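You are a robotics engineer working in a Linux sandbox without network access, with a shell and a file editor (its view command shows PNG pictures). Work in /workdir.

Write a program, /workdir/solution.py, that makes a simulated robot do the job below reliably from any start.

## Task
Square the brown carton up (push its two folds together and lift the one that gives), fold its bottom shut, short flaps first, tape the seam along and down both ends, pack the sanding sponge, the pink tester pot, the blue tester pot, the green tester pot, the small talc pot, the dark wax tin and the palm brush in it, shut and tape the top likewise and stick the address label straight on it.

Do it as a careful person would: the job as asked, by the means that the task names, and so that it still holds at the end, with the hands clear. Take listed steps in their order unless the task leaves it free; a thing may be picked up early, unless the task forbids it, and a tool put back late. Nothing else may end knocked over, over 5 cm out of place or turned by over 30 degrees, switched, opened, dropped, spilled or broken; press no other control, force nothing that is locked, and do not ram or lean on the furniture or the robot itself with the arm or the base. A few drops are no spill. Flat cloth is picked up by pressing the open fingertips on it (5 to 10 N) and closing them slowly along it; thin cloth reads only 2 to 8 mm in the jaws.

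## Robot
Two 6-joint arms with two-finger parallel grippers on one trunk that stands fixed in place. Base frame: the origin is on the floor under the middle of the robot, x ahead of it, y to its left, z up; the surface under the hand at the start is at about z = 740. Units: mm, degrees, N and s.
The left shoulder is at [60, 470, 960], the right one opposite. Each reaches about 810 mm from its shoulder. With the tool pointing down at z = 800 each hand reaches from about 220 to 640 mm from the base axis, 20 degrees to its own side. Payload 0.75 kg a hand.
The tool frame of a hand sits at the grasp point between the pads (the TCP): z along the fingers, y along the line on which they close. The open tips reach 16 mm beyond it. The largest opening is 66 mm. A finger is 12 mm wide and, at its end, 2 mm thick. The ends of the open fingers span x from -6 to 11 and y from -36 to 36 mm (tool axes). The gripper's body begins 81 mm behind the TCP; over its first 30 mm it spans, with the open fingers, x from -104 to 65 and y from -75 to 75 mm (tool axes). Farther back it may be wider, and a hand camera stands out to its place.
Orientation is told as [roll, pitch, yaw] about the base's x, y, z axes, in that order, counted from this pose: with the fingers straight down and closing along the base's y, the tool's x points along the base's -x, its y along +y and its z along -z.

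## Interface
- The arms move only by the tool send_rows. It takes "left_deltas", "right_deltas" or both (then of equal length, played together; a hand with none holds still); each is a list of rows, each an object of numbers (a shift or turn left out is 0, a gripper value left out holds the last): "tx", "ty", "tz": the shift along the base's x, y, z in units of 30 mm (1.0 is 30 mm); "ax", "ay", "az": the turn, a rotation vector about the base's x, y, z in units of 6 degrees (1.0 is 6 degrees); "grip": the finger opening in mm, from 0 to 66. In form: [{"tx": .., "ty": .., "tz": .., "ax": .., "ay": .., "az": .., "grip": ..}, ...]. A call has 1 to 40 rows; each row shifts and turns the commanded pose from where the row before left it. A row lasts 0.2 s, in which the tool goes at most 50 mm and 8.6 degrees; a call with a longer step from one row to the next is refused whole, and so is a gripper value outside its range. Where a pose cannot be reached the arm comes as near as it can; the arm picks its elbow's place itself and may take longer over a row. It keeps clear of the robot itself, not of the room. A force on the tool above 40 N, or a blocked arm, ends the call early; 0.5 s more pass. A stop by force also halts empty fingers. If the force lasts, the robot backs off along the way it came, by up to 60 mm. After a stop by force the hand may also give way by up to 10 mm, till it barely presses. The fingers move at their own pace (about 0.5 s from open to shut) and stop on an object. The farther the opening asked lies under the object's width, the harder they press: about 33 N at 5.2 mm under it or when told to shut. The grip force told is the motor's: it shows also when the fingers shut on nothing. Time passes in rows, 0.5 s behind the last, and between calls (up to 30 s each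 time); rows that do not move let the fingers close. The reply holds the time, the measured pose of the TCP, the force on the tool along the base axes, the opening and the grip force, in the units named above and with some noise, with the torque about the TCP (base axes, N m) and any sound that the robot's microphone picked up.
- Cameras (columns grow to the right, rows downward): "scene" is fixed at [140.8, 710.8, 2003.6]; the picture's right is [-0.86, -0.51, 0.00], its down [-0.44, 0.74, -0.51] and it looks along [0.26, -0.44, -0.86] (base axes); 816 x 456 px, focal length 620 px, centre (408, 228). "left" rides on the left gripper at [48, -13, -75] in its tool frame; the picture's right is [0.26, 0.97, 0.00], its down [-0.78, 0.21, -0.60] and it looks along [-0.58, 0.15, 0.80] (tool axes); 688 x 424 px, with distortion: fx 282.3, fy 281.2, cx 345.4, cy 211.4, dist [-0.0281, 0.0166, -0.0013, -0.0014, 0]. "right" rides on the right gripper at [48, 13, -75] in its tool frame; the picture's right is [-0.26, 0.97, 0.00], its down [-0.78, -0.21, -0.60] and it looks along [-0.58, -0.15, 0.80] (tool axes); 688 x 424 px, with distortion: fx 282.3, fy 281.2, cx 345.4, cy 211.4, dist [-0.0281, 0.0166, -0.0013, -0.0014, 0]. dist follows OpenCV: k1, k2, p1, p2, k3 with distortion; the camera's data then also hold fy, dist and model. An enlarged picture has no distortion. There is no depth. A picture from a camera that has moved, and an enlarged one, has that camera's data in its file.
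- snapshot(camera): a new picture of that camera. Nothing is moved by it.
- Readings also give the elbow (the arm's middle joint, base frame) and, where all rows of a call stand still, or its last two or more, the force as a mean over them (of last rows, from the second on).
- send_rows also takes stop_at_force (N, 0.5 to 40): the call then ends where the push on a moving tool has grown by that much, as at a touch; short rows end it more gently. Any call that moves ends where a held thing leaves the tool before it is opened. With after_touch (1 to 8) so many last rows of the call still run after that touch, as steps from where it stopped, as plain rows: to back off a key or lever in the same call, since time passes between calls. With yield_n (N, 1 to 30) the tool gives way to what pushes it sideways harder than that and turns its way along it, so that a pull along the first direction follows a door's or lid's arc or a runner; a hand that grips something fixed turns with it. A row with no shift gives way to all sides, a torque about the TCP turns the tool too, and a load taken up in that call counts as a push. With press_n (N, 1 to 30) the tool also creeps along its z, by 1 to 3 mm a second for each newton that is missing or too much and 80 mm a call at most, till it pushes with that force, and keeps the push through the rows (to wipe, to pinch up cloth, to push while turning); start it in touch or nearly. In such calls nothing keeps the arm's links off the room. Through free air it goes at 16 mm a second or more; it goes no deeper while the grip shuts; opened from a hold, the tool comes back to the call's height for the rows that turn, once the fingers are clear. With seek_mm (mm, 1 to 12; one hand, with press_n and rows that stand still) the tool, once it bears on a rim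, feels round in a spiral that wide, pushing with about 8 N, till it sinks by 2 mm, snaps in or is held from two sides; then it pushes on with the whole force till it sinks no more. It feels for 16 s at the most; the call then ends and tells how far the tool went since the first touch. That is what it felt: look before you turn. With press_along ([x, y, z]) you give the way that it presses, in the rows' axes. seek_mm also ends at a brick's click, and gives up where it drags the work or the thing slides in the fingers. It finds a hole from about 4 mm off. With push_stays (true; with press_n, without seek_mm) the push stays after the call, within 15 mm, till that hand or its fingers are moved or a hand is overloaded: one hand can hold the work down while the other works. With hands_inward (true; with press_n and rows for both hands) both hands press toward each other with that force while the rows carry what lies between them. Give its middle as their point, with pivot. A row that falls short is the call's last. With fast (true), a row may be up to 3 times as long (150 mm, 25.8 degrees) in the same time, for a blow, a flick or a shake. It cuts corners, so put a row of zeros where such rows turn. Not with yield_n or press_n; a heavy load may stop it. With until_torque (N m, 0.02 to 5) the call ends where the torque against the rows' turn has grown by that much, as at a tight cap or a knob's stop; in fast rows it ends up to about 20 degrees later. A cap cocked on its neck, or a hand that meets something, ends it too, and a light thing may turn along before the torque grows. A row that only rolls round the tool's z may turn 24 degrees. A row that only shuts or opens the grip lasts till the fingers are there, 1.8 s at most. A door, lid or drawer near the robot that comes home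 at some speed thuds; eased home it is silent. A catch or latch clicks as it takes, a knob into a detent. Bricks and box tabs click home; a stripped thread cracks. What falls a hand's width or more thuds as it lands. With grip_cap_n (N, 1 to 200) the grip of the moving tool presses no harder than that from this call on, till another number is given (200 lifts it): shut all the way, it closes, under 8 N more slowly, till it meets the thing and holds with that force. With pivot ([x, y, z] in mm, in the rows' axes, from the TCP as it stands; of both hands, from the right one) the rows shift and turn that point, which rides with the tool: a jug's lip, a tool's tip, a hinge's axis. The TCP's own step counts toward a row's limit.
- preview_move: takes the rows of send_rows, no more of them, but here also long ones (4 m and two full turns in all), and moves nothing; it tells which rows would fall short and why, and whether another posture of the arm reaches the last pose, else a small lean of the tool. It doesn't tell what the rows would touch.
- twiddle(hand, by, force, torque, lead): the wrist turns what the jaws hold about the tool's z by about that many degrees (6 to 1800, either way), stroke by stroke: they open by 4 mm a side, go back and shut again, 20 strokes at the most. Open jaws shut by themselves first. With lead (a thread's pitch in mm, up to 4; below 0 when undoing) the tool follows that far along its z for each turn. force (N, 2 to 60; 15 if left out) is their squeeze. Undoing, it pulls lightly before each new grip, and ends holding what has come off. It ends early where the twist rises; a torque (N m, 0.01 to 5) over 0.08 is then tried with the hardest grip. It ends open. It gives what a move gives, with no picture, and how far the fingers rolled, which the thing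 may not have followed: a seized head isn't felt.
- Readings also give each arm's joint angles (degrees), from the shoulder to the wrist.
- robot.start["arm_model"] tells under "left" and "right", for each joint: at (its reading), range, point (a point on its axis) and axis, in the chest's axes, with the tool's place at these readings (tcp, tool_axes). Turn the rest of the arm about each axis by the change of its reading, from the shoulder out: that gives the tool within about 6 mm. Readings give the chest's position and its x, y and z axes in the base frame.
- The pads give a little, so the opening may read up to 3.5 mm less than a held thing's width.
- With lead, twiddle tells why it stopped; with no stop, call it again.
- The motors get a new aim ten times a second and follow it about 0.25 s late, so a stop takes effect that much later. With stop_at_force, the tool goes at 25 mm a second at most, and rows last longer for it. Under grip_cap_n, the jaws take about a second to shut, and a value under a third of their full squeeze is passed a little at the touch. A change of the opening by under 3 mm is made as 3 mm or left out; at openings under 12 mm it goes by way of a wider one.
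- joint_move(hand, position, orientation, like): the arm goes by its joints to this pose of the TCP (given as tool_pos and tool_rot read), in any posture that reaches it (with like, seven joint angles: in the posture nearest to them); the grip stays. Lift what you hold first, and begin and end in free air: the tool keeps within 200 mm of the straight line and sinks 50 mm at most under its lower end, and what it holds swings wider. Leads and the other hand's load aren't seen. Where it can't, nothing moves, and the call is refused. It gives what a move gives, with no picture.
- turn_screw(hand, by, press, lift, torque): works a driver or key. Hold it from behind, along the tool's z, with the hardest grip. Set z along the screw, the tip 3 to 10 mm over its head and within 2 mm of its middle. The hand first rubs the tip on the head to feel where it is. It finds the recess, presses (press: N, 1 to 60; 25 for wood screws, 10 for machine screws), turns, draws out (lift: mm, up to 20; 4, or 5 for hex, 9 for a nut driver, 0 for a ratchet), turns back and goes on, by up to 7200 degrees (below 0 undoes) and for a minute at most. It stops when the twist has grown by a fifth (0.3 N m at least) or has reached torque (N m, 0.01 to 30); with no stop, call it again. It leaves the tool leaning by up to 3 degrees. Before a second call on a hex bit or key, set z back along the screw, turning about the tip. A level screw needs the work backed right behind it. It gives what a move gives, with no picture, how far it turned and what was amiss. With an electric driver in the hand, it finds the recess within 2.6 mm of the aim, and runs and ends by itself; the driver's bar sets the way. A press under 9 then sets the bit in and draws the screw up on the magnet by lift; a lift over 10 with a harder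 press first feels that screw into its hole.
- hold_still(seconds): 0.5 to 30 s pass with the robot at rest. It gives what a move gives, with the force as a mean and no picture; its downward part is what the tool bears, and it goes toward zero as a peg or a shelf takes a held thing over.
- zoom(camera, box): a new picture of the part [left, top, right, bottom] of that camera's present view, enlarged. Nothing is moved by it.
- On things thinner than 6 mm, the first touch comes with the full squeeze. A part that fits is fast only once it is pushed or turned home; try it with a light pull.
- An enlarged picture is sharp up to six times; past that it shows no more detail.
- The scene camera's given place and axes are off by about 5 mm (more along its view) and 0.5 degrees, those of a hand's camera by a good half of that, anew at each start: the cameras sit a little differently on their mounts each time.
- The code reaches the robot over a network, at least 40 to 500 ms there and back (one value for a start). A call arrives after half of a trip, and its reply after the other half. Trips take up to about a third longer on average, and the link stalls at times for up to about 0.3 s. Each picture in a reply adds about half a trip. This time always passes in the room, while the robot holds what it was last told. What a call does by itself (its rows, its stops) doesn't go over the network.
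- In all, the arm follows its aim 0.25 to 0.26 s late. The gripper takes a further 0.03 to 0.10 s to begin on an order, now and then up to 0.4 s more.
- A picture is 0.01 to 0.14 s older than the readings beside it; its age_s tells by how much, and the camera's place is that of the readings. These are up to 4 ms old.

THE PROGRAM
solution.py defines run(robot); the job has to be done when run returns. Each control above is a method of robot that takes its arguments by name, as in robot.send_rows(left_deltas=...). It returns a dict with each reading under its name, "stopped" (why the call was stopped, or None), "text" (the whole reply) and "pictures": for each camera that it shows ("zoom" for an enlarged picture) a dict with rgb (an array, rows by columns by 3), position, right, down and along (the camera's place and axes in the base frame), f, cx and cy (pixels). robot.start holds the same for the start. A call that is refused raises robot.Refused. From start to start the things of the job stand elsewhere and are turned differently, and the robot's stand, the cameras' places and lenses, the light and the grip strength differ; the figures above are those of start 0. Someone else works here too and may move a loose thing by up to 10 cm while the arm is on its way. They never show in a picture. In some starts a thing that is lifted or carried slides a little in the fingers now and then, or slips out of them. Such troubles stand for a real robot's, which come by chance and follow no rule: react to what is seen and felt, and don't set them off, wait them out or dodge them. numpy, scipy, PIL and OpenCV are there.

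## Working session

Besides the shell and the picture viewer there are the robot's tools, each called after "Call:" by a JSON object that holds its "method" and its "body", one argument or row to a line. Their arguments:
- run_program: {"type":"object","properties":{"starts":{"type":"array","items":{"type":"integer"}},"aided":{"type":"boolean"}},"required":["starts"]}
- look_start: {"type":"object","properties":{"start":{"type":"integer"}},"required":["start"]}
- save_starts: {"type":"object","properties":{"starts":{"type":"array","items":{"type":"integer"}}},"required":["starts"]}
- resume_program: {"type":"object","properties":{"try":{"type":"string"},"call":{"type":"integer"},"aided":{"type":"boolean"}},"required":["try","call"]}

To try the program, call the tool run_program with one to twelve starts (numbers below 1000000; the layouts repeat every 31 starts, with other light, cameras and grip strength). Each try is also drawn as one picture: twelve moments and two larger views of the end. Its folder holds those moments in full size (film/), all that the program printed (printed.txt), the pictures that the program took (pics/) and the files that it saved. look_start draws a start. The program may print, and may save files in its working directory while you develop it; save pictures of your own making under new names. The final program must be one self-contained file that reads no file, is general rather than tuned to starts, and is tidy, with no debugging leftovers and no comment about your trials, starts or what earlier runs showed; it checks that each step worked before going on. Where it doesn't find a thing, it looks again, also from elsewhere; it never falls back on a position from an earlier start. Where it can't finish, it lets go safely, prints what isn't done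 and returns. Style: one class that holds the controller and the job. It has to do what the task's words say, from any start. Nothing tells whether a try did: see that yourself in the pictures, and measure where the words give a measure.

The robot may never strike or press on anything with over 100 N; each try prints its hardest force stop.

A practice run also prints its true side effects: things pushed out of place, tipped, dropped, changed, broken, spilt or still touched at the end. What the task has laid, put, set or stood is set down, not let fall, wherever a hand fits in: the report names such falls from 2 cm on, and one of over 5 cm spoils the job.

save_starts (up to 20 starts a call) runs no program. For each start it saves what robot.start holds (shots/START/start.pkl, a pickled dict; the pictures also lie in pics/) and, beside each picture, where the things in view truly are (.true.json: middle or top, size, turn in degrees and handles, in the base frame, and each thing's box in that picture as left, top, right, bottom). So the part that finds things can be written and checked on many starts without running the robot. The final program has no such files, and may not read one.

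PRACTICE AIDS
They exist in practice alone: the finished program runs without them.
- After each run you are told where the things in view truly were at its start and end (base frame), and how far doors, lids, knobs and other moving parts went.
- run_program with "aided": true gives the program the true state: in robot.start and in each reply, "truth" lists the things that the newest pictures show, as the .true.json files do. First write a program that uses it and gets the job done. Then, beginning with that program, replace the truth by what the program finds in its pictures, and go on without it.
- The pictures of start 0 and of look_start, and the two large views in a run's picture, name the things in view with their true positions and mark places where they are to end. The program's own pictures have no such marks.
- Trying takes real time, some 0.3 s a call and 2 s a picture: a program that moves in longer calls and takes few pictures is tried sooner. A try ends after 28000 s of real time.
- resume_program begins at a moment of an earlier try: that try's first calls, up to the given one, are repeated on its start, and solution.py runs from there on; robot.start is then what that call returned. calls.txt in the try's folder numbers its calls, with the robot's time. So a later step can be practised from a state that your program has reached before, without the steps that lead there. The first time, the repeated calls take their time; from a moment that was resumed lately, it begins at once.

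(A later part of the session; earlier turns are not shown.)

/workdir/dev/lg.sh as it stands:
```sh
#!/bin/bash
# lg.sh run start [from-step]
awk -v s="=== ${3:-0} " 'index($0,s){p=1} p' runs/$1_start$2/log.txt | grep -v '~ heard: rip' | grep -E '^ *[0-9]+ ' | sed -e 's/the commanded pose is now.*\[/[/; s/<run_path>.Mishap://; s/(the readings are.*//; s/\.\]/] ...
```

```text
truly, at the start (base frame, mm): brown carton middle [386.0, 101.0, 742.0], turned -76.0 degrees; sanding sponge middle [550.0, 302.0, 752.0], turned 91.0 degrees; brown carton inside top [338.0, 89.0, 828.0], turned -76.0 degrees; pink tester pot middle [558.0, 407.0, 762.0], turned 1.0 degrees; blue tester pot middle [406.0, 293.0, 762.0], turned -178.0 degrees; green tester pot middle [495.0, 511.0, 762.0], turned 53.0 degrees; small talc pot middle [347.0, 362.0, 762.0], turned 91.0 degrees; dark wax tin middle [446.0, 429.0, 753.0], turned -108.0 degrees; palm brush middle [311.0, 274.0, 761.0], turned 16.0 degrees; address label middle [532.0, -421.0, 815.0], turned -84.0 degrees; brown carton front bottom flap middle [291.0, 77.0, 742.0], turned to 0.0 degrees (shut 90.0, open 0.0); brown carton left bottom flap middle [286.0, 112.0, 749.0], turned to 0.0 degrees (shut 90.0, open 0.0); brown carton back bottom flap middle [332.0, -88.0, 752.0], turned to 0.0 degrees (shut 90.0, open 0.0); brown carton left wall middle [378.0, 135.0, 749.0], turned to 2.0 degrees (shut 90.0, open 0.0); brown carton back wall middle [428.0, -64.0, 752.0], turned to 178.0 degrees (shut 90.0, open 0.0); cross rail middle [462.0, 574.0, 746.0], turned 0.0 degrees
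truly, at the end (base frame, mm): brown carton middle [472.0, 44.0, 797.0], turned -30.0 degrees; sanding sponge middle [492.0, -111.0, 760.0], turned 65.0 degrees; green tester pot middle [451.0, -37.0, 767.0], turned 73.0 degrees; address label middle [532.0, -421.0, 815.0], turned -84.0 degrees; brown carton front top flap middle [451.0, 6.0, 853.0], turned to 90.3 degrees (shut 90.0, open 0.0); red tape gun middle [280.0, 56.0, 995.0], turned -30.0 degrees; brown carton right top flap middle [500.0, -74.0, 848.0], turned to 91.8 degrees (shut 90.0, open 0.0); brown carton left top flap middle [365.0, 7.0, 848.0], turned to 90.7 degrees (shut 90.0, open 0.0); brown carton back top flap middle [413.0, -73.0, 853.0], turned to 90.2 degrees (shut 90.0, open 0.0); brown carton right wall middle [538.0, -94.0, 797.0], turned to 87.7 degrees (shut 90.0, open 0.0); brown carton left wall middle [326.0, 27.0, 797.0], turned to 87.7 degrees (shut 90.0, open 0.0); brown carton back wall middle [392.0, -110.0, 797.0], turned to 92.3 degrees (shut 90.0, open 0.0); carton leaflet middle [735.0, 245.0, 873.0], turned -92.0 degrees
truly, parts that move: brown carton front bottom flap turns from 90 (shut) to 0 (open) degrees: 0 at the start, -1.5 to 90.4 on the way, 90 at the end; brown carton left bottom flap turns from 90 (shut) to 0 (open) degrees: 0 at the start, -18.3 to 153.1 on the way, 89.8 at the end; brown carton back bottom flap turns from 90 (shut) to 0 (open) degrees: 0 at the start, -1 to 90.3 on the way, 90 at the end; brown carton left wall turns from 90 (shut) to 0 (open) degrees: 2 at the start, 2 to 135 on the way, 87.7 at the end; brown carton back wall turns from 90 (shut) to 0 (open) degrees: 178 at the start, 45 to 178 on the way, 92.3 at the end; brown carton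 left top flap turns from 90 (shut) to 0 (open) degrees: 0 at the start, -44.7 to 147.3 on the way, 90.7 at the end; brown carton back top flap turns from 90 (shut) to 0 (open) degrees: 0 at the start, -35.5 to 90.3 on the way, 90.2 at the end; brown carton right wall turns from 90 (shut) to 0 (open) degrees: 2 at the start, 2 to 135 on the way, 87.7 at the end
WATCHDOG

start 35: the program did not end by itself; ended at 1117 s after 522 calls; force stops 0; side effects: kit carton back top is still touched; kit carton front top is still touched; kit gun is still touched; picture: runs/087_start35/film.png
truly, at the start (base frame, mm): brown carton middle [345.0, 36.0, 742.0], turned -75.0 degrees; sanding sponge middle [475.0, 435.0, 752.0], turned 151.0 degrees; brown carton inside top [297.0, 23.0, 828.0], turned -75.0 degrees; pink tester pot middle [547.0, 264.0, 762.0], turned -83.0 degrees; blue tester pot middle [547.0, 151.0, 762.0], turned 158.0 degrees; green tester pot middle [325.0, 410.0, 762.0], turned -167.0 degrees; small talc pot middle [248.0, 285.0, 762.0], turned 22.0 degrees; dark wax tin middle [356.0, 255.0, 753.0], turned -67.0 degrees; palm brush middle [450.0, 240.0, 761.0], turned -112.0 degrees; address label middle [444.0, -463.0, 815.0], turned -89.0 degrees; brown carton left wall middle [335.0, 70.0, 749.0], turned to 2.0 degrees (shut 90.0, open 0.0); brown carton left bottom flap middle [244.0, 44.0, 749.0], turned to 0.0 degrees (shut 90.0, open 0.0); brown carton left top flap middle [427.0, 95.0, 749.0], turned to 0.0 degrees (shut 90.0, open 0.0); brown carton front bottom flap middle [249.0, 10.0, 742.0], turned to 0.0 degrees (shut 90.0, open 0.0); brown carton front top flap middle [440.0, 62.0, 742.0], turned to 0.0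 degrees (shut 90.0, open 0.0); brown carton back wall middle [390.0, -128.0, 752.0], turned to 178.0 degrees (shut 90.0, open 0.0)
truly, at the end (base frame, mm): brown carton middle [485.0, 0.0, 797.0], turned -33.0 degrees; sanding sponge middle [496.0, -155.0, 760.0], turned 64.0 degrees; green tester pot middle [465.0, -76.0, 767.0], turned -76.0 degrees; address label middle [444.0, -463.0, 815.0], turned -89.0 degrees; brown carton left top flap middle [375.0, -30.0, 848.0], turned to 91.9 degrees (shut 90.0, open 0.0); brown carton front top flap middle [462.0, -36.0, 853.0], turned to 90.3 degrees (shut 90.0, open 0.0); brown carton back top flap middle [419.0, -113.0, 853.0], turned to 90.4 degrees (shut 90.0, open 0.0); red tape gun middle [574.0, -160.0, 949.0], turned -4.0 degrees; brown carton left wall middle [338.0, -8.0, 797.0], turned to 87.8 degrees (shut 90.0, open 0.0); brown carton right top flap middle [505.0, -119.0, 845.0], turned to 95.7 degrees (shut 90.0, open 0.0); brown carton back wall middle [395.0, -149.0, 797.0], turned to 92.2 degrees (shut 90.0, open 0.0); brown carton right wall middle [542.0, -142.0, 797.0], turned to 87.8 degrees (shut 90.0, open 0.0); carton leaflet middle [689.0, 190.0, 873.0], turned -90.0 degrees; label feeder middle [470.0, -462.0, 777.0], turned -89.0 degrees
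truly, parts that move: brown carton left wall turns from 90 (shut) to 0 (open) degrees: 2 at the start, 2 to 135 on the way, 87.8 at the end; brown carton left bottom flap turns from 90 (shut) to 0 (open) degrees: 0 at the start, -19.3 to 149.7 on the way, 89.8 at the end; brown carton left top flap turns from 90 (shut) to 0 (open) degrees: 0 at the start, -46.6 to 150.5 on the way, 91.9 at the end; brown carton front bottom flap turns from 90 (shut) to 0 (open) degrees: 0 at the start, -1.3 to 90.4 on the way, 90 at the end; brown carton front top flap turns from 90 (shut) to 0 (open) degrees: 0 at the start, -37.6 to 90.3 on the way, 90.3 at the end; brown carton back wall turns from 90 (shut) to 0 (open) degrees: 178 at the start, 45 to 178 on the way, 92.2 at the end; brown carton back bottom flap turns from 90 (shut) to 0 (open) degrees: 0 at the start, -0.6 to 90.3 on the way, 90 at the end; brown carton right bottom flap turns from 90 (shut) to 0 (open) degrees: -0 at the start, -18.4 to 150.3 on the way, 89.7 at the end
WATCHDOG

start 39: the program did not end by itself; ended at 1117 s after 517 calls; force stops 0; side effects: kit carton back top is still touched; kit carton front top is still touched; kit gun is still touched; picture: runs/087_start39/film.png
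truly, at the start (base frame, mm): brown carton middle [377.0, 145.0, 742.0], turned -81.0 degrees; sanding sponge middle [316.0, 428.0, 752.0], turned 165.0 degrees; brown carton inside top [328.0, 137.0, 828.0], turned -81.0 degrees; pink tester pot middle [517.0, 542.0, 762.0], turned 65.0 degrees; blue tester pot middle [271.0, 530.0, 762.0], turned -71.0 degrees; green tester pot middle [465.0, 337.0, 762.0], turned -145.0 degrees; small talc pot middle [386.0, 333.0, 762.0], turned -15.0 degrees; dark wax tin middle [400.0, 537.0, 753.0], turned 96.0 degrees; address label middle [472.0, -360.0, 815.0], turned -90.0 degrees; brown carton back wall middle [404.0, -23.0, 752.0], turned to 178.0 degrees (shut 90.0, open 0.0); brown carton back bottom flap middle [307.0, -38.0, 752.0], turned to 0.0 degrees (shut 90.0, open 0.0); brown carton front bottom flap middle [280.0, 129.0, 742.0], turned to 0.0 degrees (shut 90.0, open 0.0); brown carton back top flap middle [502.0, -7.0, 752.0], turned to 0.0 degrees (shut 90.0, open 0.0); brown carton left wall middle [372.0, 180.0, 749.0], turned to 2.0 degrees (shut 90.0, open 0.0); brown carton left bottom flap middle [278.0, 165.0, 749.0], turned to 0.0 degrees (shut 90.0, open 0.0); brown carton front top flap middle [475.0, 161.0, 742.0], turned to 0.0 degrees (shut 90.0, open 0.0)
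truly, at the end (base frame, mm): brown carton middle [456.0, 67.0, 797.0], turned -27.0 degrees; sanding sponge middle [484.0, -85.0, 760.0], turned 65.0 degrees; green tester pot middle [440.0, -15.0, 767.0], turned -74.0 degrees; address label middle [472.0, -360.0, 815.0], turned -90.0 degrees; brown carton left top flap middle [350.0, 25.0, 848.0], turned to 91.5 degrees (shut 90.0, open 0.0); brown carton front top flap middle [437.0, 28.0, 853.0], turned to 90.3 degrees (shut 90.0, open 0.0); red tape gun middle [567.0, -86.0, 961.0], turned -30.0 degrees; brown carton back top flap middle [403.0, -52.0, 853.0], turned to 90.3 degrees (shut 90.0, open 0.0); brown carton left wall middle [311.0, 43.0, 797.0], turned to 87.7 degrees (shut 90.0, open 0.0); brown carton back wall middle [384.0, -91.0, 797.0], turned to 92.3 degrees (shut 90.0, open 0.0); brown carton right top flap middle [489.0, -49.0, 848.0], turned to 91.7 degrees (shut 90.0, open 0.0); brown carton back bottom flap middle [403.0, -52.0, 742.0], turned to 90.0 degrees (shut 90.0, open 0.0); brown carton right bottom flap middle [489.0, -49.0, 745.0], turned to 89.8 degrees (shut 90.0, open 0.0); brown carton right wall middle [529.0, -67.0, 797.0], turned to 87.7 degrees (shut 90.0, open 0.0); label feeder middle [498.0, -360.0, 777.0], turned -90.0 degrees; carton leaflet middle [688.0, 319.0, 873.0], turned -87.0 degrees
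truly, parts that move: brown carton back wall turns from 90 (shut) to 0 (open) degrees: 178 at the start, 45 to 178 on the way, 92.3 at the end; brown carton back bottom flap turns from 90 (shut) to 0 (open) degrees: 0 at the start, -1.2 to 90.3 on the way, 90 at the end; brown carton front bottom flap turns from 90 (shut) to 0 (open) degrees: 0 at the start, -1.4 to 90.3 on the way, 90 at the end; brown carton back top flap turns from 90 (shut) to 0 (open) degrees: 0 at the start, -36.4 to 90.3 on the way, 90.3 at the end; brown carton left wall turns from 90 (shut) to 0 (open) degrees: 2 at the start, 2 to 135 on the way, 87.7 at the end; brown carton left bottom flap turns from 90 (shut) to 0 (open) degrees: 0 at the start, -18 to 148 on the way, 89.8 at the end; brown carton front top flap turns from 90 (shut) to 0 (open) degrees: 0 at the start, -41.3 to 90.3 on the way, 90.3 at the end; brown carton left top flap turns from 90 (shut) to 0 (open) degrees: 0 at the start, -48.2 to 150.1 on the way, 91.5 at the end
WATCHDOG
```

```bash
cd /workdir; for s in 38 2 40 17 50 34 44 10 35 39; do echo "#### $s"; grep -E "taped|tape seen|LET GO|push [-0-9]| down roller|taping spot| tilt [0-9][0-9] [34]" runs/087_start$s/log.txt | sed -e "s/'rip', /r/g; s/ roller//; s/  */ /g; s/box.*//; s/<run_path>.Mishap://" | cut -c1-150; done; grep -h "=== 4\|=== 14" runs/08[67]_start{10,35,44}/log.txt
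```

```text
#### 38
 234 tilt 44 36 [330. 45.4 936.5] 18
 357 !! LET GO  a short flap has sprung up again ['seal', 'tuck_short_flaps']
 419 taping spot 0 343 20 -25 -12.18
 419 taping spot 4 358 42 -23 -4.28
 419 taping spot 8 373 42 -23 6.69
 556 push 13.0 [-130. 3. 2.] err [-19. 7. 10.] g21.8/33 TRUE -134,3 lean 66/67 yt 2,2 
 560 down [-132. 9. -1.] err [-33. 15. 33.] g21.8/34 TRUE -135,0 lean 68/69 yt 4,-2 
 596 taped False [rrrrr'snap']
 602 tape seen [0.2 0. nan]
 602 !! LET GO  the tape has not taken ['seal']
 707 push 13.0 [-126. -2. -22.] err [-15. 1. -9.] g22.1/33 TRUE -140,-27 lean 61/65 yt 3,3 
 710 down [-115. -2. -38.] err [-17. 4. -11.] g23.0/33 TRUE -139,-53 lean 56/63 yt -1,1 
 746 taped True [rrrrrrrrrrr'snap']
 752 tape seen [0.2 0.2 nan]
#### 2
 205 tilt 43 42 [370. 20. 936.5] -13.04
 362 taping spot 0 342 -92 -35 29.37
 498 push 5.0 [-121. 2. -15.] err [-1. 4. -3.] g23.0/21 TRUE -137,-30 lean 58/65 yt -4,-4 
 502 down [-118. 1. -33.] err [-11. 3. -5.] g23.5/21 TRUE -137,-47 lean 56/63 yt -5,-6 
 539 taped False ['snap', rrrrrrrr'snap']
 546 tape seen [0.2 nan 0.1]
 546 !! LET GO  the tape has not taken ['seal']
 660 push 5.0 [-120. 3. -19.] err [-0. 5. -5.] g23.0/22 TRUE -138,-32 lean 58/64 yt -2,-3 
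 664 down [-114. 1. -37.] err [-6. 3. -7.] g23.9/20 TRUE -137,-55 lean 54/62 yt -5,-5 
 701 taped False [rrrrrrrr'snap']
 709 tape seen [0.2 nan 0.1]
 709 !! LET GO  the tape has not taken ['seal']
 733 !! LET GO  the long flaps are not down ['seal', 'shut_long_flaps']
 840 push 5.0 [-121. -1. -20.] err [-1. 1. -6.] g23.5/21 TRUE -138,-35 lean 58/64 yt -4,-4 
 844 down [-116. -1. -37.] err [-8. 1. -8.] g23.9/21 TRUE -137,-54 lean 55/63 yt -6,-6 
 880 taped False [rrrrrrrrr'snap']
 888 tape seen [0.2 nan nan]
 888 !! LET GO  the tape has not taken ['seal']
1005 push 9.0 [-122. -1. -19.] err [-6. 2. -5.] g23.0/21 TRUE -140,-31 lean 58/64 yt 2,-3 
1008 down [-118. -1. -37.] err [-13. 1. -7.] g23.5/21 TRUE -141,-53 lean 54/62 yt 2,-6 
#### 40
 180 tilt 44 36 [350. 20. 936.5] 18
 267 !! LET GO  stopped in row 8 (left hand): the force on the tool passed its limit at 41 N (the readings are from after the stop); the commanded ['s
 369 taping spot 0 350 -40 -30 11.12
 502 push 13.0 [-127. -3. -20.] err [-15. -1. -7.] g22.1/33 TRUE -138,-23 lean 63/64 yt 0,-4 
 505 down [-116. -2. -37.] err [-17. 1. -10.] g23.2/33 TRUE -139,-50 lean 58/63 yt 0,-6 
 541 taped True [rrrrrrrrrrrr'snap']
 548 tape seen [0.2 0.2 nan]
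 804 !! LET GO  the small talc pot is not in the hand ['pack', 'pick', 'check_held']
 987 taping spot 0 410 5 -28 13.13
#### 17
 207 !! LET GO  the carton has not stayed square ['square_up']
 274 tilt 44 36 [350. 20. 936.5] 18
 425 taping spot 0 373 -40 -30 20.88
 568 push 13.0 [-130. -1. -23.] err [-19. 1. -10.] g22.2/33 TRUE -137,-25 lean 62/64 yt 2,-3 
 572 down [-120. -2. -41.] err [-22. 1. -14.] g23.4/33 TRUE -138,-53 lean 56/63 yt 1,-5 
 612 taped True [rrrrrrrrrrr'snap']
 620 tape seen [0.2 0.1 nan]
1134 taping spot 0 440 -55 -30 24.68
#### 50
 239 tilt 43 42 [370. 20. 936.5] -11.16
 382 taping spot 0 372 -40 -30 19.85
 501 push 9.0 [-131. 1. -21.] err [-16. 2. -8.] g22.8/27 TRUE -139,-25 lean 58/64 yt 4,-3 
 504 down [-123. 2. -39.] err [-21. 3. -12.] g23.8/27 TRUE -141,-50 lean 53/63 yt 4,-5 
 539 taped True [rrrrrrrrrrr'snap']
 547 tape seen [0.2 nan nan]
 947 taping spot 0 432 -40 -32 22.07
#### 34
 227 tilt 44 36 [350. 20. 936.5] 18
 358 taping spot 0 373 -40 -30 20.88
 498 push 13.0 [-127. -1. -21.] err [-15. 1. -8.] g22.4/31 TRUE -140,-31 lean 59/64 yt 1,-4 
 502 down [-118. -1. -38.] err [-18. 1. -10.] g23.4/31 TRUE -139,-54 lean 55/63 yt -0,-6 
 540 taped True [rrrrrrrrrrrr'snap']
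 547 tape seen [0.2 0.2 nan]
 786 !! LET GO  the blue tester pot is not in the hand ['pack', 'pick', 'check_held']
 830 !! LET GO  the blue tester pot is not in the hand ['pack', 'pick', 'check_held']
#### 44
 174 tilt 40 42 [392.1 0. 936.5] 15.93
 288 taping spot 0 402 -40 -32 10.38
 411 push 13.0 [-125. -3. -20.] err [-12. -1. -7.] g22.5/26 TRUE -138,-31 lean 60/64 yt -7,-7 
 414 down [-117. -2. -38.] err [-16. 1. -10.] g23.7/27 TRUE -136,-56 lean 56/62 yt -8,-8 
 448 taped True [rrrrrrrrrrr'snap']
 454 tape seen [0.2 0.2 nan]
 841 taping spot 0 410 -25 -30 20.27
 966 push 13.0 [-123. -3. -22.] err [-10. -1. -8.] g22.5/27 TRUE -139,-36 lean 59/64 yt -2,-5 
 969 down [-115. -3. -41.] err [-15. -1. -12.] g23.4/28 TRUE -137,-61 lean 55/63 yt -3,-7 
#### 10
 180 tilt 44 36 [350. 20. 936.5] 18
 299 taping spot 0 373 -47 -30 25.4
 430 push 13.0 [-122. -1. -21.] err [-10. 1. -7.] g22.3/24 TRUE -139,-33 lean 60/64 yt -1,-5 
 433 down [-116. -1. -40.] err [-15. 2. -11.] g23.4/24 TRUE -139,-58 lean 55/62 yt -1,-7 
 468 taped True [rrrrrrrrrr'snap']
 476 tape seen [0.2 0.2 nan]
 889 taping spot 0 432 -33 -30 21.88
#### 35
 222 tilt 44 36 [350. 20. 936.5] 18
 372 taping spot 0 365 -78 -33 30.92
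 514 push 13.0 [-129. -0. -20.] err [-17. 2. -7.] g22.4/30 TRUE -137,-27 lean 61/64 yt -4,-3 
 518 down [-120. -3. -38.] err [-19. 1. -12.] g23.4/30 TRUE -136,-55 lean 56/62 yt -6,-5 
 553 taped True [rrrrrrrrrrr'snap']
 561 tape seen [0.2 0.2 nan]
1007 taping spot 0 433 -70 -33 27.46
#### 39
 240 tilt 44 36 [350. 20. 936.5] 18
 371 taping spot 0 365 -2 -27 3.92
 371 taping spot 4 380 -2 -27 14.24
 516 push 13.0 [-123. -1. -22.] err [-12. 2. -9.] g22.4/33 TRUE -138,-33 lean 59/64 yt -3,-1 
 520 down [-117. -1. -39.] err [-19. 3. -13.] g23.1/33 TRUE -138,-56 lean 56/63 yt -4,-2 
 558 taped True [rrrrrrrrrr'snap']
 567 tape seen [0.2 nan nan]
1022 taping spot 0 417 -10 -28 17.28
 246 === 4 shut and tape the bottom: call 124 real 315 cpu 15
 982 === 14 make room for the flaps: call 511 real 1175 cpu 36
 248 === 4 shut and tape the bottom: call 123 real 588 cpu 17
 816 === 14 make room for the flaps: call 414 real 1684 cpu 31
 297 === 4 shut and tape the bottom: call 141 real 374 cpu 15
1092 === 14 make room for the flaps: call 528 real 1311 cpu 32
 297 === 4 shut and tape the bottom: call 141 real 595 cpu 18
 929 === 14 make room for the flaps: call 439 real 1731 cpu 33
 268 === 4 shut and tape the bottom: call 150 real 355 cpu 16
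 950 === 14 make room for the flaps: call 534 real 1209 cpu 33
 237 === 4 shut and tape the bottom: call 129 real 574 cpu 17
 774 === 14 make room for the flaps: call 420 real 1649 cpu 31
```

```bash
cd /workdir; dev/lg.sh 087 7 4 | grep -v "approach v" | cut -c1-170 | head -50 | tail -42; dev/lg.sh 087 69 4 | grep -v "approach v\|find v" | cut -c1-170 | tail -22
```

```text
 380 >> shut p59 [380 42 881] yaw -21 V- tilt 0 th 88 fb90 bb90 lb95 rb95
 380 shut l [339 64 941] err [0 4 1] F [-2 2 26] gap 28.4 r [405 -28 1018] err [0 0 -1] F [0 0 -4] gap 0.0
 383 find v12 [382 45] -21 sk 87 [90 86 90 92] sh 0.36 | [379 42 881] yaw -21 V- tilt 0 th 88 fb90 bb90 lb95 rb95
 383 --- gun: call 179
 393 tape gun [555 -214] 2 sc 0.23 err [6 1] 2.0
 398 !! stopped stopped in row 1 (right hand): the force on the tool passed its limit at 40 N 
 400 gun r [382 -186 748] err [0 0 0] F [-0 -1 -0] gap 21.8
 412 gauge [-1.8 0.2 4 1 -8.9 -0.5] [0 0.2 0 ]
 412 gauged roller [166 31 -46] err [0 -0 -7] g21.8/25 TRUE 163,-49 lean 9/10 yt 58,16 box [-1 -4] p67
 421 press roller [118 2 -62] err [-2 2 -10] g23.4/26 TRUE 132,-63 lean 9/4 yt 33,7 box [-2 -5] p68
 429 above roller [98 1 26] err [-3 1 -1] g21.8/25 TRUE 98,25 lean 3/4 yt 63,7 box [-5 -5] p69
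 434 50 roller [56 2 13] err [6 -3 0] g21.8/25 TRUE 55,12 lean 9/11 yt 27,6 box [-4 -4] p70
 460 ready roller [-146 1 -6] err [-1 1 2] g21.8/25 TRUE -150,-13 lean 58/60 yt 3,9 box [-4 -4] p71
 466 push 9.0 roller [-122 -1 -18] err [-5 4 -7] g23.2/25 TRUE -138,-39 lean 56/64 yt 1,6 box [-4 -4] p72
 469 down roller [-116 -2 -36] err [-11 5 -9] g24.0/25 TRUE -139,-62 lean 52/63 yt -2,4 box [-3 -3] p73
 469 ~ heard: snap
 479 off roller [-171 1 43] err [-0 1 -2] g23.2/25 TRUE -197,37 lean 18/26 yt 11,7 box [-3 -3] p74
 504 taped True ['rip', 'rip', 'rip', 'rip', 'rip', 'rip', 'rip', 'rip', 'rip', 'rip', 'rip', 'snap']
 512 find v14 [380 45] -20 sk 89 [87 85 86 89] sh 0.44 | [378 43 881] yaw -20 V- tilt 0 th 90 fb90 bb88 lb93 rb92
 512 tape seen [0.2 0 nan]
 512 === 5 turn the carton over: call 248 real 1087 cpu 27
 512 !! short left row 30 (row 30: the arm can't take that pose from this posture; short by 4.0 mm and 0.0 degrees) ['turn_over', 'approach', 'swing', 'glide']
 524 !! short left row 2 (row 2: the arm would meet the robot's body; short by 16.0 mm and 4.0 degrees) ['persist', 'persist', 'turn_over', 'move']
 526 !! short left row 1 (row 1: the arm would meet the robot's body; short by 16.0 mm and 4.0 degrees) ['persist', 'persist', 'turn_over', 'move']
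 527 !! short left row 1 (row 1: the arm would meet the robot's body; short by 17.0 mm and 4.0 degrees) ['persist', 'persist', 'turn_over', 'move']
 528 !! short left row 1 (row 1: the arm would meet the robot's body; short by 17.0 mm and 4.0 degrees) ['persist', 'persist', 'turn_over', 'move']
 529 !! short left row 1 (row 1: the arm would meet the robot's body; short by 16.0 mm and 4.0 degrees) ['persist', 'persist', 'turn_over', 'move']
 530 >> trouble p81 [378 44 881] yaw -20 V- tilt 0 th 90 lb93 rb92
 530 !! LET GO <run_path>.Blocked: an arm cannot get there ['turn_over', 'move', 'follow']
 534 !! limit right [17.4 59.5 17 67.9 110.7 96.2] ['let_go', '<lambda>', 'shift', 'move']
 541 find v16 [380 45] -20 sk 89 [86 84 87 88] sh 0.47 | [378 43 881] yaw -20 V- tilt 0 th 90 fb90 bb88 lb93 rb92
 549 !! short left row 2 (row 2: the arm would meet the robot's body; short by 16.0 mm and 4.0 degrees) ['persist', 'persist', 'turn_over', 'move']
 552 !! short left row 1 (row 1: the arm would meet the robot's body; short by 15.0 mm and 4.0 degrees) ['persist', 'persist', 'turn_over', 'move']
 552 !! short left row 1 (row 1: the arm would meet the robot's body; short by 15.0 mm and 4.0 degrees) ['persist', 'persist', 'turn_over', 'move']
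 553 !! short left row 1 (row 1: the arm would meet the robot's body; short by 15.0 mm and 4.0 degrees) ['persist', 'persist', 'turn_over', 'move']
 554 !! short left row 1 (row 1: the arm would meet the robot's body; short by 14.0 mm and 4.0 degrees) ['persist', 'persist', 'turn_over', 'move']
 555 >> trouble p88 [378 44 881] yaw -20 V- tilt 0 th 90 lb93 rb92
 555 !! LET GO <run_path>.Blocked: an arm cannot get there ['turn_over', 'move', 'follow']
 566 find v18 [381 45] -20 sk 89 [86 83 87 87] sh 0.42 | [378 43 881] yaw -20 V- tilt 0 th 90 fb90 bb88 lb93 rb92
 575 !! short left row 2 (row 2: the arm would meet the robot's body; short by 17.0 mm and 4.0 degrees) ['persist', 'persist', 'turn_over', 'move']
 577 !! short left row 1 (row 1: the arm would meet the robot's body; short by 15.0 mm and 4.0 degrees) ['persist', 'persist', 'turn_over', 'move']
 578 !! short left row 1 (row 1: the arm would meet the robot's body; short by 16.0 mm and 5.0 degrees) ['persist', 'persist', 'turn_over', 'move']
 719 !! short left row 1 (row 1: the arm would meet the robot's body; short by 22.0 mm and 6.0 degrees) ['persist', 'persist', 'turn_over', 'move']
 720 !! short left row 1 (row 1: the arm would meet the robot's body; short by 19.0 mm and 5.0 degrees) ['persist', 'persist', 'turn_over', 'move']
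 721 !! short left row 1 (row 1: the arm would meet the robot's body; short by 19.0 mm and 5.0 degrees) ['persist', 'persist', 'turn_over', 'move']
 722 !! short left row 1 (row 1: the arm would meet the robot's body; short by 19.0 mm and 5.0 degrees) ['persist', 'persist', 'turn_over', 'move']
 723 >> trouble p116 [370 49 881] yaw -22 V- tilt 0 th 88 lb91
 723 !! LET GO <run_path>.Blocked: an arm cannot get there ['turn_over', 'move', 'follow']
 745 !! short left row 2 (row 2: the arm would meet the robot's body; short by 19.0 mm and 5.0 degrees) ['persist', 'persist', 'turn_over', 'move']
 748 !! short left row 1 (row 1: the arm would meet the robot's body; short by 21.0 mm and 6.0 degrees) ['persist', 'persist', 'turn_over', 'move']
 749 !! short left row 1 (row 1: the arm would meet the robot's body; short by 18.0 mm and 5.0 degrees) ['persist', 'persist', 'turn_over', 'move']
 750 !! short left row 1 (row 1: the arm would meet the robot's body; short by 18.0 mm and 5.0 degrees) ['persist', 'persist', 'turn_over', 'move']
 751 !! short left row 1 (row 1: the arm would meet the robot's body; short by 19.0 mm and 5.0 degrees) ['persist', 'persist', 'turn_over', 'move']
 752 >> trouble p123 [370 49 881] yaw -22 V- tilt 0 th 88 lb91
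 752 !! LET GO <run_path>.Blocked: an arm cannot get there ['turn_over', 'move', 'follow']
 774 !! short left row 2 (row 2: the arm would meet the robot's body; short by 17.0 mm and 4.0 degrees) ['persist', 'persist', 'turn_over', 'move']
 777 !! short left row 1 (row 1: the arm would meet the robot's body; short by 21.0 mm and 6.0 degrees) ['persist', 'persist', 'turn_over', 'move']
 778 !! short left row 1 (row 1: the arm would meet the robot's body; short by 17.0 mm and 6.0 degrees) ['persist', 'persist', 'turn_over', 'move']
 779 !! short left row 1 (row 1: the arm would meet the robot's body; short by 19.0 mm and 6.0 degrees) ['persist', 'persist', 'turn_over', 'move']
 780 !! short left row 1 (row 1: the arm would meet the robot's body; short by 18.0 mm and 6.0 degrees) ['persist', 'persist', 'turn_over', 'move']
 781 >> trouble p130 [370 49 881] yaw -22 V- tilt 0 th 88 lb91
 781 !! LET GO <run_path>.Blocked: an arm cannot get there ['turn_over', 'move', 'follow']
 788 st
 788 END real 1507.08
```

```bash
cd /workdir && wc -l src/*.py && cat src/o_plan.py && cat src/r_turn.py
```

```text
   181 src/a_geometry.py
   160 src/b_poses.py
   238 src/c_vision.py
   185 src/d_find.py
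   269 src/m_motion.py
   226 src/n_look.py
    69 src/o_plan.py
   319 src/p_fold.py
   195 src/q_tape.py
    35 src/r_turn.py
   168 src/s_pack.py
    96 src/t_label.py
    54 src/u_job.py
  2195 total

    # ---- Choosing places ----

    def flat_spot(self):
        """Where the flat carton's middle is to lie for squaring up."""
        x, roll = min(np.clip(self.carton.rim[0], 435, 440), self.leaflet.place[0] - 150), self.blocks["roll"][0]
        return np.array([x, roll[1] + max(282, 248 + np.sqrt(max(76**2 - (roll[0] - x + 38) ** 2, 0))), LYING])

    def work_spot(self, height):
        """Where both hands get at the standing carton."""
        return np.array([max(370, self.bench[0, 0] + 95), max(20, self.blocks["roll"][0][1] + 205), height])

    def plan_taping(self, height):
        """Chooses the least cant of the gun that leaves the arm its reach; gives the carton's place and yaw for it."""
        for self.cant in (0, 4, 8):
            worth, *spot = self.taping_spot(height)
            if worth > 8:
                break
        return spot

    def taping_spot(self, height):
        """The place and yaw beside the gun, with their worth, at which the arms best get round the carton and can then turn it over."""
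        grasp = on_gun(self.gun.place, about_z(self.gun.yaw), GUN_GRIP)
        taking = [arm_balls("right", postures("right", pose)[0]) for pose in (grasp, shifted(grasp, 62 * EZ - 12 * EX))]
        things = [self.blocks[name] for name in ("gun", "feeder", "sill", "leaflet")]
        rounds = [(self.blocks["roll"][0], 54)] + [part for name, found in self.goods.items() for part in discs(name, found)]
        edge = np.array([(a, b, 0) for a in np.linspace(-1, 1, 7) for b in np.linspace(-1, 1, 5) if max(abs(a), abs(b)) == 1]) * [*CORNER, 0]
        carried = [gun_balls(GUN_SAGGED)]

        def worth(x, y, yaw):
            top, (u, v) = np.array([x, y, height]), level_axes(yaw)
            block, outline = upright_block(top, yaw, *CORNER, height), at_height(top, TABLE + 10) + edge @ about_z(yaw).T
            room = min(x - self.bench[0, 0] - 80, *(block_distance(outline, thing).min() for thing in things),
                       *(block_distance(at_height(middle, TABLE + 10)[None], block)[0] - radius for middle, radius in rounds))
            least = min(room - 12, *((block_distance(centres, block) - radii).min() for centres, radii in taking))
            if least < -15:
                return least - 100
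            for along, up, lean in ((150, -50, 4), (120, 25, 4), (-138, -14, 60), (-136, -60, 54)):
                q = postures("right", on_gun(top + along * u + up * EZ, gun_axes(-u, lean, self.cant), GUN_SAGGED))[0]
                centres, radii = arm_balls("right", q, carried)
                clear = min((block_distance(centres, self.blocks[name]) - radii).min() for name in ("deck", "sill", "back", "feeder"))
                least = min(least, 1.5 * (q[2] - 38), margin(q), 6 * (clear - 2))
            for pose in ((top - 45 * u, tilted(-u, v, 20, 0, 1)), (top + 60 * v + 10 * u, tilted(-u, v, 20, 35, 1))):
                least = min(least, 1.5 * (postures("left", pose)[0][2] - 38))
            if height == INVERTED:
                pinch = corner_pinch(top - 74.5 * EZ, yaw - bearing(CORNER), 0, 25)["left"]
                least = min(least, 3 * (168 - postures("left", pinch)[0][3] % 360))
            return least

        good = sorted(product(range(335, 531, 15), range(-160, 111, 15), range(-55, -14, 5)), key=lambda spot: -worth(*spot))[:5]
        x, y, yaw = max((np.add(spot, by) for spot in good for by in product((-7, 0, 7), (-7, 0, 7), (-2, 0, 2))), key=lambda spot: worth(*spot))
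        self.dev_log('taping spot', self.cant, x, y, yaw, worth(x, y, yaw))
        return worth(x, y, yaw), np.array([x, y, height]), float(yaw)

    def room_at(self, points, name):
        """How far points lie from the goods other than the named one."""
        others = [part for other, found in self.goods.items() if other != name for part in discs(other, found)]
        return np.min([np.full(len(points), 99.0)] + [np.linalg.norm((points - middle)[:, :2], axis=1) - radius for middle, radius in others], axis=0)

    def out_of_the_way(self, points):
        """How far points lie outside the room that the carton will take, and within the left hand's reach."""
        points, (rim, yaw, skew, _) = points * [1, 1, 0] + TABLE * EZ, self.carton
        away = [np.linalg.norm(points - self.work_spot(TABLE), axis=1) - 165, 660 - np.linalg.norm((points - SHOULDER["left"])[:, :2], axis=1)]
        if skew < 45:
            spot = self.flat_spot()
            away += [block_distance(points, upright_block(rim + (spot - rim) * share, yaw + (-90 - yaw) * share, 205, 141, 900)) - 12 * share
                     for share in (0, 0.5, 1)]
            away.append(np.linalg.norm(points - spot - [-30, 235, 0], axis=1) - 28)
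        return np.min(away, axis=0)

    # ---- Turning over ----

    def turn_over(self):
        """Takes two opposite corners between the open fingers, rolls the carton over and sets it on its bottom."""
        if self.carton.rim[2] == UPRIGHT:
            return
        spot, last = self.work_spot(UPRIGHT), -80.0
        high, down = at_height(spot, 950), at_height(spot, TABLE + 78)
        rim, yaw = self.approach(lambda rim, yaw: shifted_way(corner_pinch(rim - 74.5 * EZ, yaw - bearing(CORNER), 0, 35, off=65), 30 * EZ), 50)
        low, first = rim - 74.5 * EZ, yaw - bearing(CORNER)
        self.move(corner_pinch(low, first, 0, 25, off=45))
        self.settle(*HANDS)
        self.move(corner_pinch(low, first, 0, 25), corner_pinch(low, first, 0, 25, 14), step=6, rest=2)
        self.grip(12, left=40, right=40)
        self.dev_rep('pinched')
        self.set_down = self.lower_carton
        self.doubts = [{"rim": at_height(spot, INVERTED), "yaw": last + bearing(CORNER), "folds": np.full(4, 90.0)},
                       {"rim": spot, "yaw": last - bearing(CORNER), "folds": np.zeros(4)}]
        self.move(corner_pinch(low + 25 * EZ, first, 0, 25, 14), step=10)
        self.move(corner_pinch(high, last, 0, 0, 14), step=10)
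        self.dev_see('up')
        for roll in (60, 120, 180):
            self.move(corner_pinch(high, last, roll, 0, 14), step=15)
        self.dev_see('180')
        self.move(corner_pinch(high - 60 * EZ, last, 180, 25, 14), corner_pinch(down + 15 * EZ, last, 180, 32, 14), step=10)
        self.move(corner_pinch(down - 10 * EZ, last, 180, 32, 12), step=4)
        self.set_down = None
        self.dev_see('down')
        self.move(corner_pinch(down - 10 * EZ, last, 180, 32), grips=dict.fromkeys(HANDS, 54), grip_cap_n=200)
        self.move(corner_pinch(down, last, 180, 32, off=40), shifted_way(corner_pinch(down, last, 180, 45, off=75), 120 * EZ), step=15)
        self.expect(skew=90.0, **self.doubts[1])
        self.find_carton(self.doubts[0])
        if self.carton.rim[2] != UPRIGHT:
            raise Mishap("the carton is not on its bottom")
```

```bash
cd /workdir && cat src/q_tape.py
```

```text
    # ---- Taping ----

    def hold_gun(self, hold):
        self.gun_hold = place, frame = hold
        self.lever["right"] = -frame.T @ place
        self.load["right"] = (GUN_WEIGHT[0], frame.T @ (GUN_WEIGHT[1] - place))
        self.carried["right"] = [gun_balls(hold)]

    def grasp_gun(self, hold, widest):
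        """Closes the right hand on the lying gun's handle."""
        def over(back, up):
            return {"right": on_gun(self.gun.place - back * heading(self.gun.yaw) + up * EZ, about_z(self.gun.yaw), hold)}

        self.swing(over(25, 125), {"right": 46})
        seen = fit_gun([self.view("right"), self.view("scene", self.blocks["roll"][0], 200)], self.blocks["roll"][0], self.gun.yaw)
        self.dev_found('tape gun', seen)
        if seen.score > 0.18 and norm(seen.place - self.gun.place) < 20:
            self.note_gun(seen)
        else:
            self.find_gun(self.blocks["roll"][0])
            self.swing(over(25, 125), {"right": 46})
        self.move(over(12, 62), step=15)
        self.settle("right")
        self.move(over(12, 25), over(3, 8), step=10)
        self.settle("right")
        self.move(over(0, 1), step=4)
        self.grip(right=0)
        self.dev_rep('gun', 'right')
        if not 10 < self.gap("right") < widest:
            raise Mishap("the hand has missed the gun's handle")

    def slide_gun(self, place, yaw):
        """Slides the lying gun to another place, with the hand upright."""
        self.grasp_gun(GUN_SLIDE, 36)
        pose = on_gun(place + EZ, about_z(yaw), GUN_SLIDE)
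        self.move({"right": shifted(self.planned("right"), 3 * EZ)}, {"right": shifted(pose, 3 * EZ)}, step=8)
        self.settle("right")
        self.move({"right": pose}, step=4)
        self.grip(right=46)
        self.note_gun(Found(place, yaw, self.gun.score))
        self.shift(right=120 * EZ - 15 * EX)

    def lay_gun_ready(self):
        """Slides a gun that has gone astray, or lies too near to the robot's body, to where the hand can take it aslant."""
        place, yaw, _ = self.gun_home
        place = place + max(GUN_NEAREST + 10 - place[0], 0) * EX
        if self.gun.place[0] < GUN_NEAREST or norm(self.gun.place - place) > 30 or abs(wrap(self.gun.yaw - yaw)) > 10:
            self.slide_gun(place, yaw)

    def put_gun_back(self):
        self.find_gun(self.blocks["roll"][0])
        if norm(self.gun.place - self.gun_home.place) > 20 or abs(wrap(self.gun.yaw - self.gun_home.yaw)) > 12:
            self.slide_gun(*self.gun_home[:2])

    def take_gun(self):
        self.grasp_gun(GUN_GRIP, 26)
        self.gun_rest, self.set_down = self.planned("right"), self.return_gun
        self.hold_gun(GUN_GRIP)
        del self.blocks["roll"], self.blocks["gun"]
        self.move({"right": shifted(self.gun_rest, 30 * EZ)}, {"right": shifted(self.gun_rest, 150 * EZ - 30 * EY)}, step=15)

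    def return_gun(self):
        """Lays the gun down where it was taken or, if it has slipped out, sees where it has got to."""
        if self.gap("right") < 8:
            self.unburden()
            return self.find_gun(self.blocks["roll"][0])
        self.swing({"right": shifted(self.gun_rest, 150 * EZ - 30 * EY)})
        self.move({"right": shifted(self.gun_rest, 35 * EZ)})
        self.settle("right")
        self.move({"right": shifted(self.gun_rest, 2 * EZ)}, step=4)
        self.unburden()
        self.move({"right": self.planned("right")}, rest=2)
        self.grip(right=46)
        self.shift(12, right=30 * EZ - 6 * EX)
        self.shift(right=120 * EZ)

    def gauge_gun(self):
        """Measures how the gun sits in the hand."""
        (tip, tool), (place, frame) = self.pose("right"), self.gun_hold
        views = [self.view(hand) for hand in HANDS] + [self.view("scene", tip, 200)]

        def hold(p):
            return place + p[:3], turn(p[3:]) @ frame

        def stage(p):
            body = tool @ hold(p)[1].T
            return [Sight(view, gun_solids(tip - body @ hold(p)[0], body), brownness) for view in views]

        values, shares = fit(stage, np.zeros(6), [3, 1, 3, 1.5, 6, 1.5], (14, 10, 6, 3, 3))
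        self.dev_gauge(views, values, shares)
        self.hold_gun(hold(values))
        self.dev_gun('gauged')

    def gun_at(self, along, up, lean, inward=0.0, down=0.0, aside=0.0, twist=0.0):
        """The way that puts the roller there, from the middle of the carton's top, pushing along the seam and down."""
        u, v = level_axes(self.carton.yaw)
        roller = self.carton.rim + along * u + (aside + 0.3 * down) * v + (up + 3.5) * EZ
        tip, tool = on_gun(roller, gun_axes(-u, lean, self.cant), self.gun_hold)
        return {"right": (tip, tool @ about_z(-twist), inward * u - down * EZ)}

    def roller_height(self):
        """How high over the carton's top the roller's axle reads."""
        tip, tool = self.pose("right")
        return (tip + tool @ self.lever["right"] - self.carton.rim)[2] - 3.5

    def tape_far_end(self):
        """Starts the strip on the far end and draws it up over the edge; tells whether it has taken there."""
        at, depth = self.gun_at, 52.0
        self.swing(at(END_WALL + 36, 20, 14, aside=-60))
        self.move(at(END_WALL + 28, -40, 10))
        self.settle("right")
        self.gauge_gun()
        self.move(at(END_WALL + 15, -depth, 6), step=6)
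        self.settle("right")
        self.move(at(END_WALL, -depth, 4), at(END_WALL, -depth, 4, -7), step=5, rest=2)
        face = END_WALL - self.bear("right", 16)
        landing = (END_WALL + face) / 2 - 27
        self.dev_gun('press')
        self.move(at(face, -36, 4, -7), step=5)
        self.sounds.clear()
        self.move(at(face, -12, 4, -7), at(face, 0, 4, -5), at(face, 12, 4, -2), at(face - 3, 24, 4), at(landing, 27, 4), step=5)
        self.settle("right")
        taken = "rip" in self.sounds
        self.dev_gun('above')
        self.move(at(landing, 18, 4, 0, 2), at(landing - 2, ROLLER, 4, -1, 8), step=4, rest=1)
        self.move(at(landing - 10, ROLLER, 5, -1, 16), at(50, ROLLER, 10, -1, 16), step=8, rest=2)
        self.dev_gun('50')
        return taken

    def tape_seam(self, raised):
        """Moves the left hand out of the gun's way and runs the gun along the seam and off the near edge."""
        u, v = level_axes(self.carton.yaw)
        steady = (self.carton.rim + 3.5 * EZ + 60 * v + 10 * u, tilted(-u, v, 20, 35, 1))
        self.move({"left": self.planned("left")})
        self.shift(left=25 * EZ)
        self.move({"left": shifted(steady, 20 * EZ - 30 * u)}, grips={"left": 0})
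        self.move({"left": shifted(steady, 20 * EZ)}, {"left": steady}, {"left": (*steady, -22 * EZ)}, step=6, rest=2)
        at, up = self.gun_at, ROLLER + raised
        self.move(at(0, up, 20, -1, 13), at(-95, up, 48, -1, 12), step=8, rest=2)
        self.move(at(-115, up, 51, -1, 13), at(-130, up, 52, 0, 13), at(-END_WALL - 10, up, 53, 0, 13), step=4, rest=1)

    def tape_near_end(self, raised):
        """Runs the gun down the near end and cuts the strip; tells whether it has taken there.

        The gun turns in the fingers as it meets the wall, which shows in their gap; the wrist twists ahead to keep it square.
        """
        at, high, low = self.gun_at, raised - 28, raised - 56
        self.move(at(-END_WALL - 9, raised - 12, 60), step=4)
        self.settle("right", tries=1)
        self.dev_gun('ready')
        free, heard = self.gap("right"), len(self.sounds)
        for face in np.arange(-3, 14, 4) - END_WALL:
            self.move(at(face, high, 60, 4, twist=7), step=4, rest=1)
            if self.gap("right") > free + 0.7:
                break
        self.dev_gun(f'push {face + END_WALL}')
        self.move(at(face, (high + low) / 2, 58, 4, twist=10), at(face, low, 55, 4, twist=13), step=4, rest=1)
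        low -= np.clip((self.pose("right")[0] - self.planned("right")[0])[2], 0, 12)
        self.move(at(face, low, 55, 5, twist=14), step=4, rest=1)
        self.dev_gun('down')
        taken = "rip" in self.sounds[heard:] and "snap" not in self.sounds and self.roller_height() < raised - 20
        self.move(*(at(face - out, low, lean, 4, twist=13) for out, lean in ((0, 55), (0, 46), (3, 36), (8, 27))), step=5, rest=2)
        self.move(at(-END_WALL - 35, low + 10, 36, twist=6), step=8)
        self.move(at(-END_WALL - 35, 45, 25), step=12)
        self.dev_gun('off')
        return taken and self.sounds[-1] == "snap"

    def tape(self):
        """Runs the gun up the far end, along the seam and down the near end; tells whether the strip sounded whole."""
        begun = self.tape_far_end()
        raised = np.clip(self.roller_height() - ROLLER + 3.5, 0, 12)
        self.tape_seam(raised)
        ended = self.tape_near_end(raised)
        self.move({"left": self.planned("left")})
        self.shift(left=90 * EZ + 120 * EY)
        self.move(self.gun_at(-60, 60, 10, aside=-60), step=15)
        return begun and ended and self.sounds.count("rip") >= 6

    def seal(self):
        """Shuts the long flaps and tapes them."""
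        if not self.taped:
            if min(self.carton.folds[:2]) < 55:
                self.tuck_short_flaps()
            self.lay_gun_ready()
            self.shut_long_flaps()
            self.take_gun()
            self.taped = self.tape()
            self.return_gun()
        self.dev_log('taped', self.taped, self.sounds)
        views = self.find_carton(*({"folds": np.array([90, 90, *longs], float)} for longs in ((50, 50), (50, 90), (90, 50))))
        self.dev_log('tape seen', tape_seen(views, self.carton))
        whole, self.taped = self.taped, False
        if not whole or min(self.carton.folds[2:]) < 70 or np.any(tape_seen(views, self.carton) < 0.04):
            raise Mishap("the tape has not taken")
```

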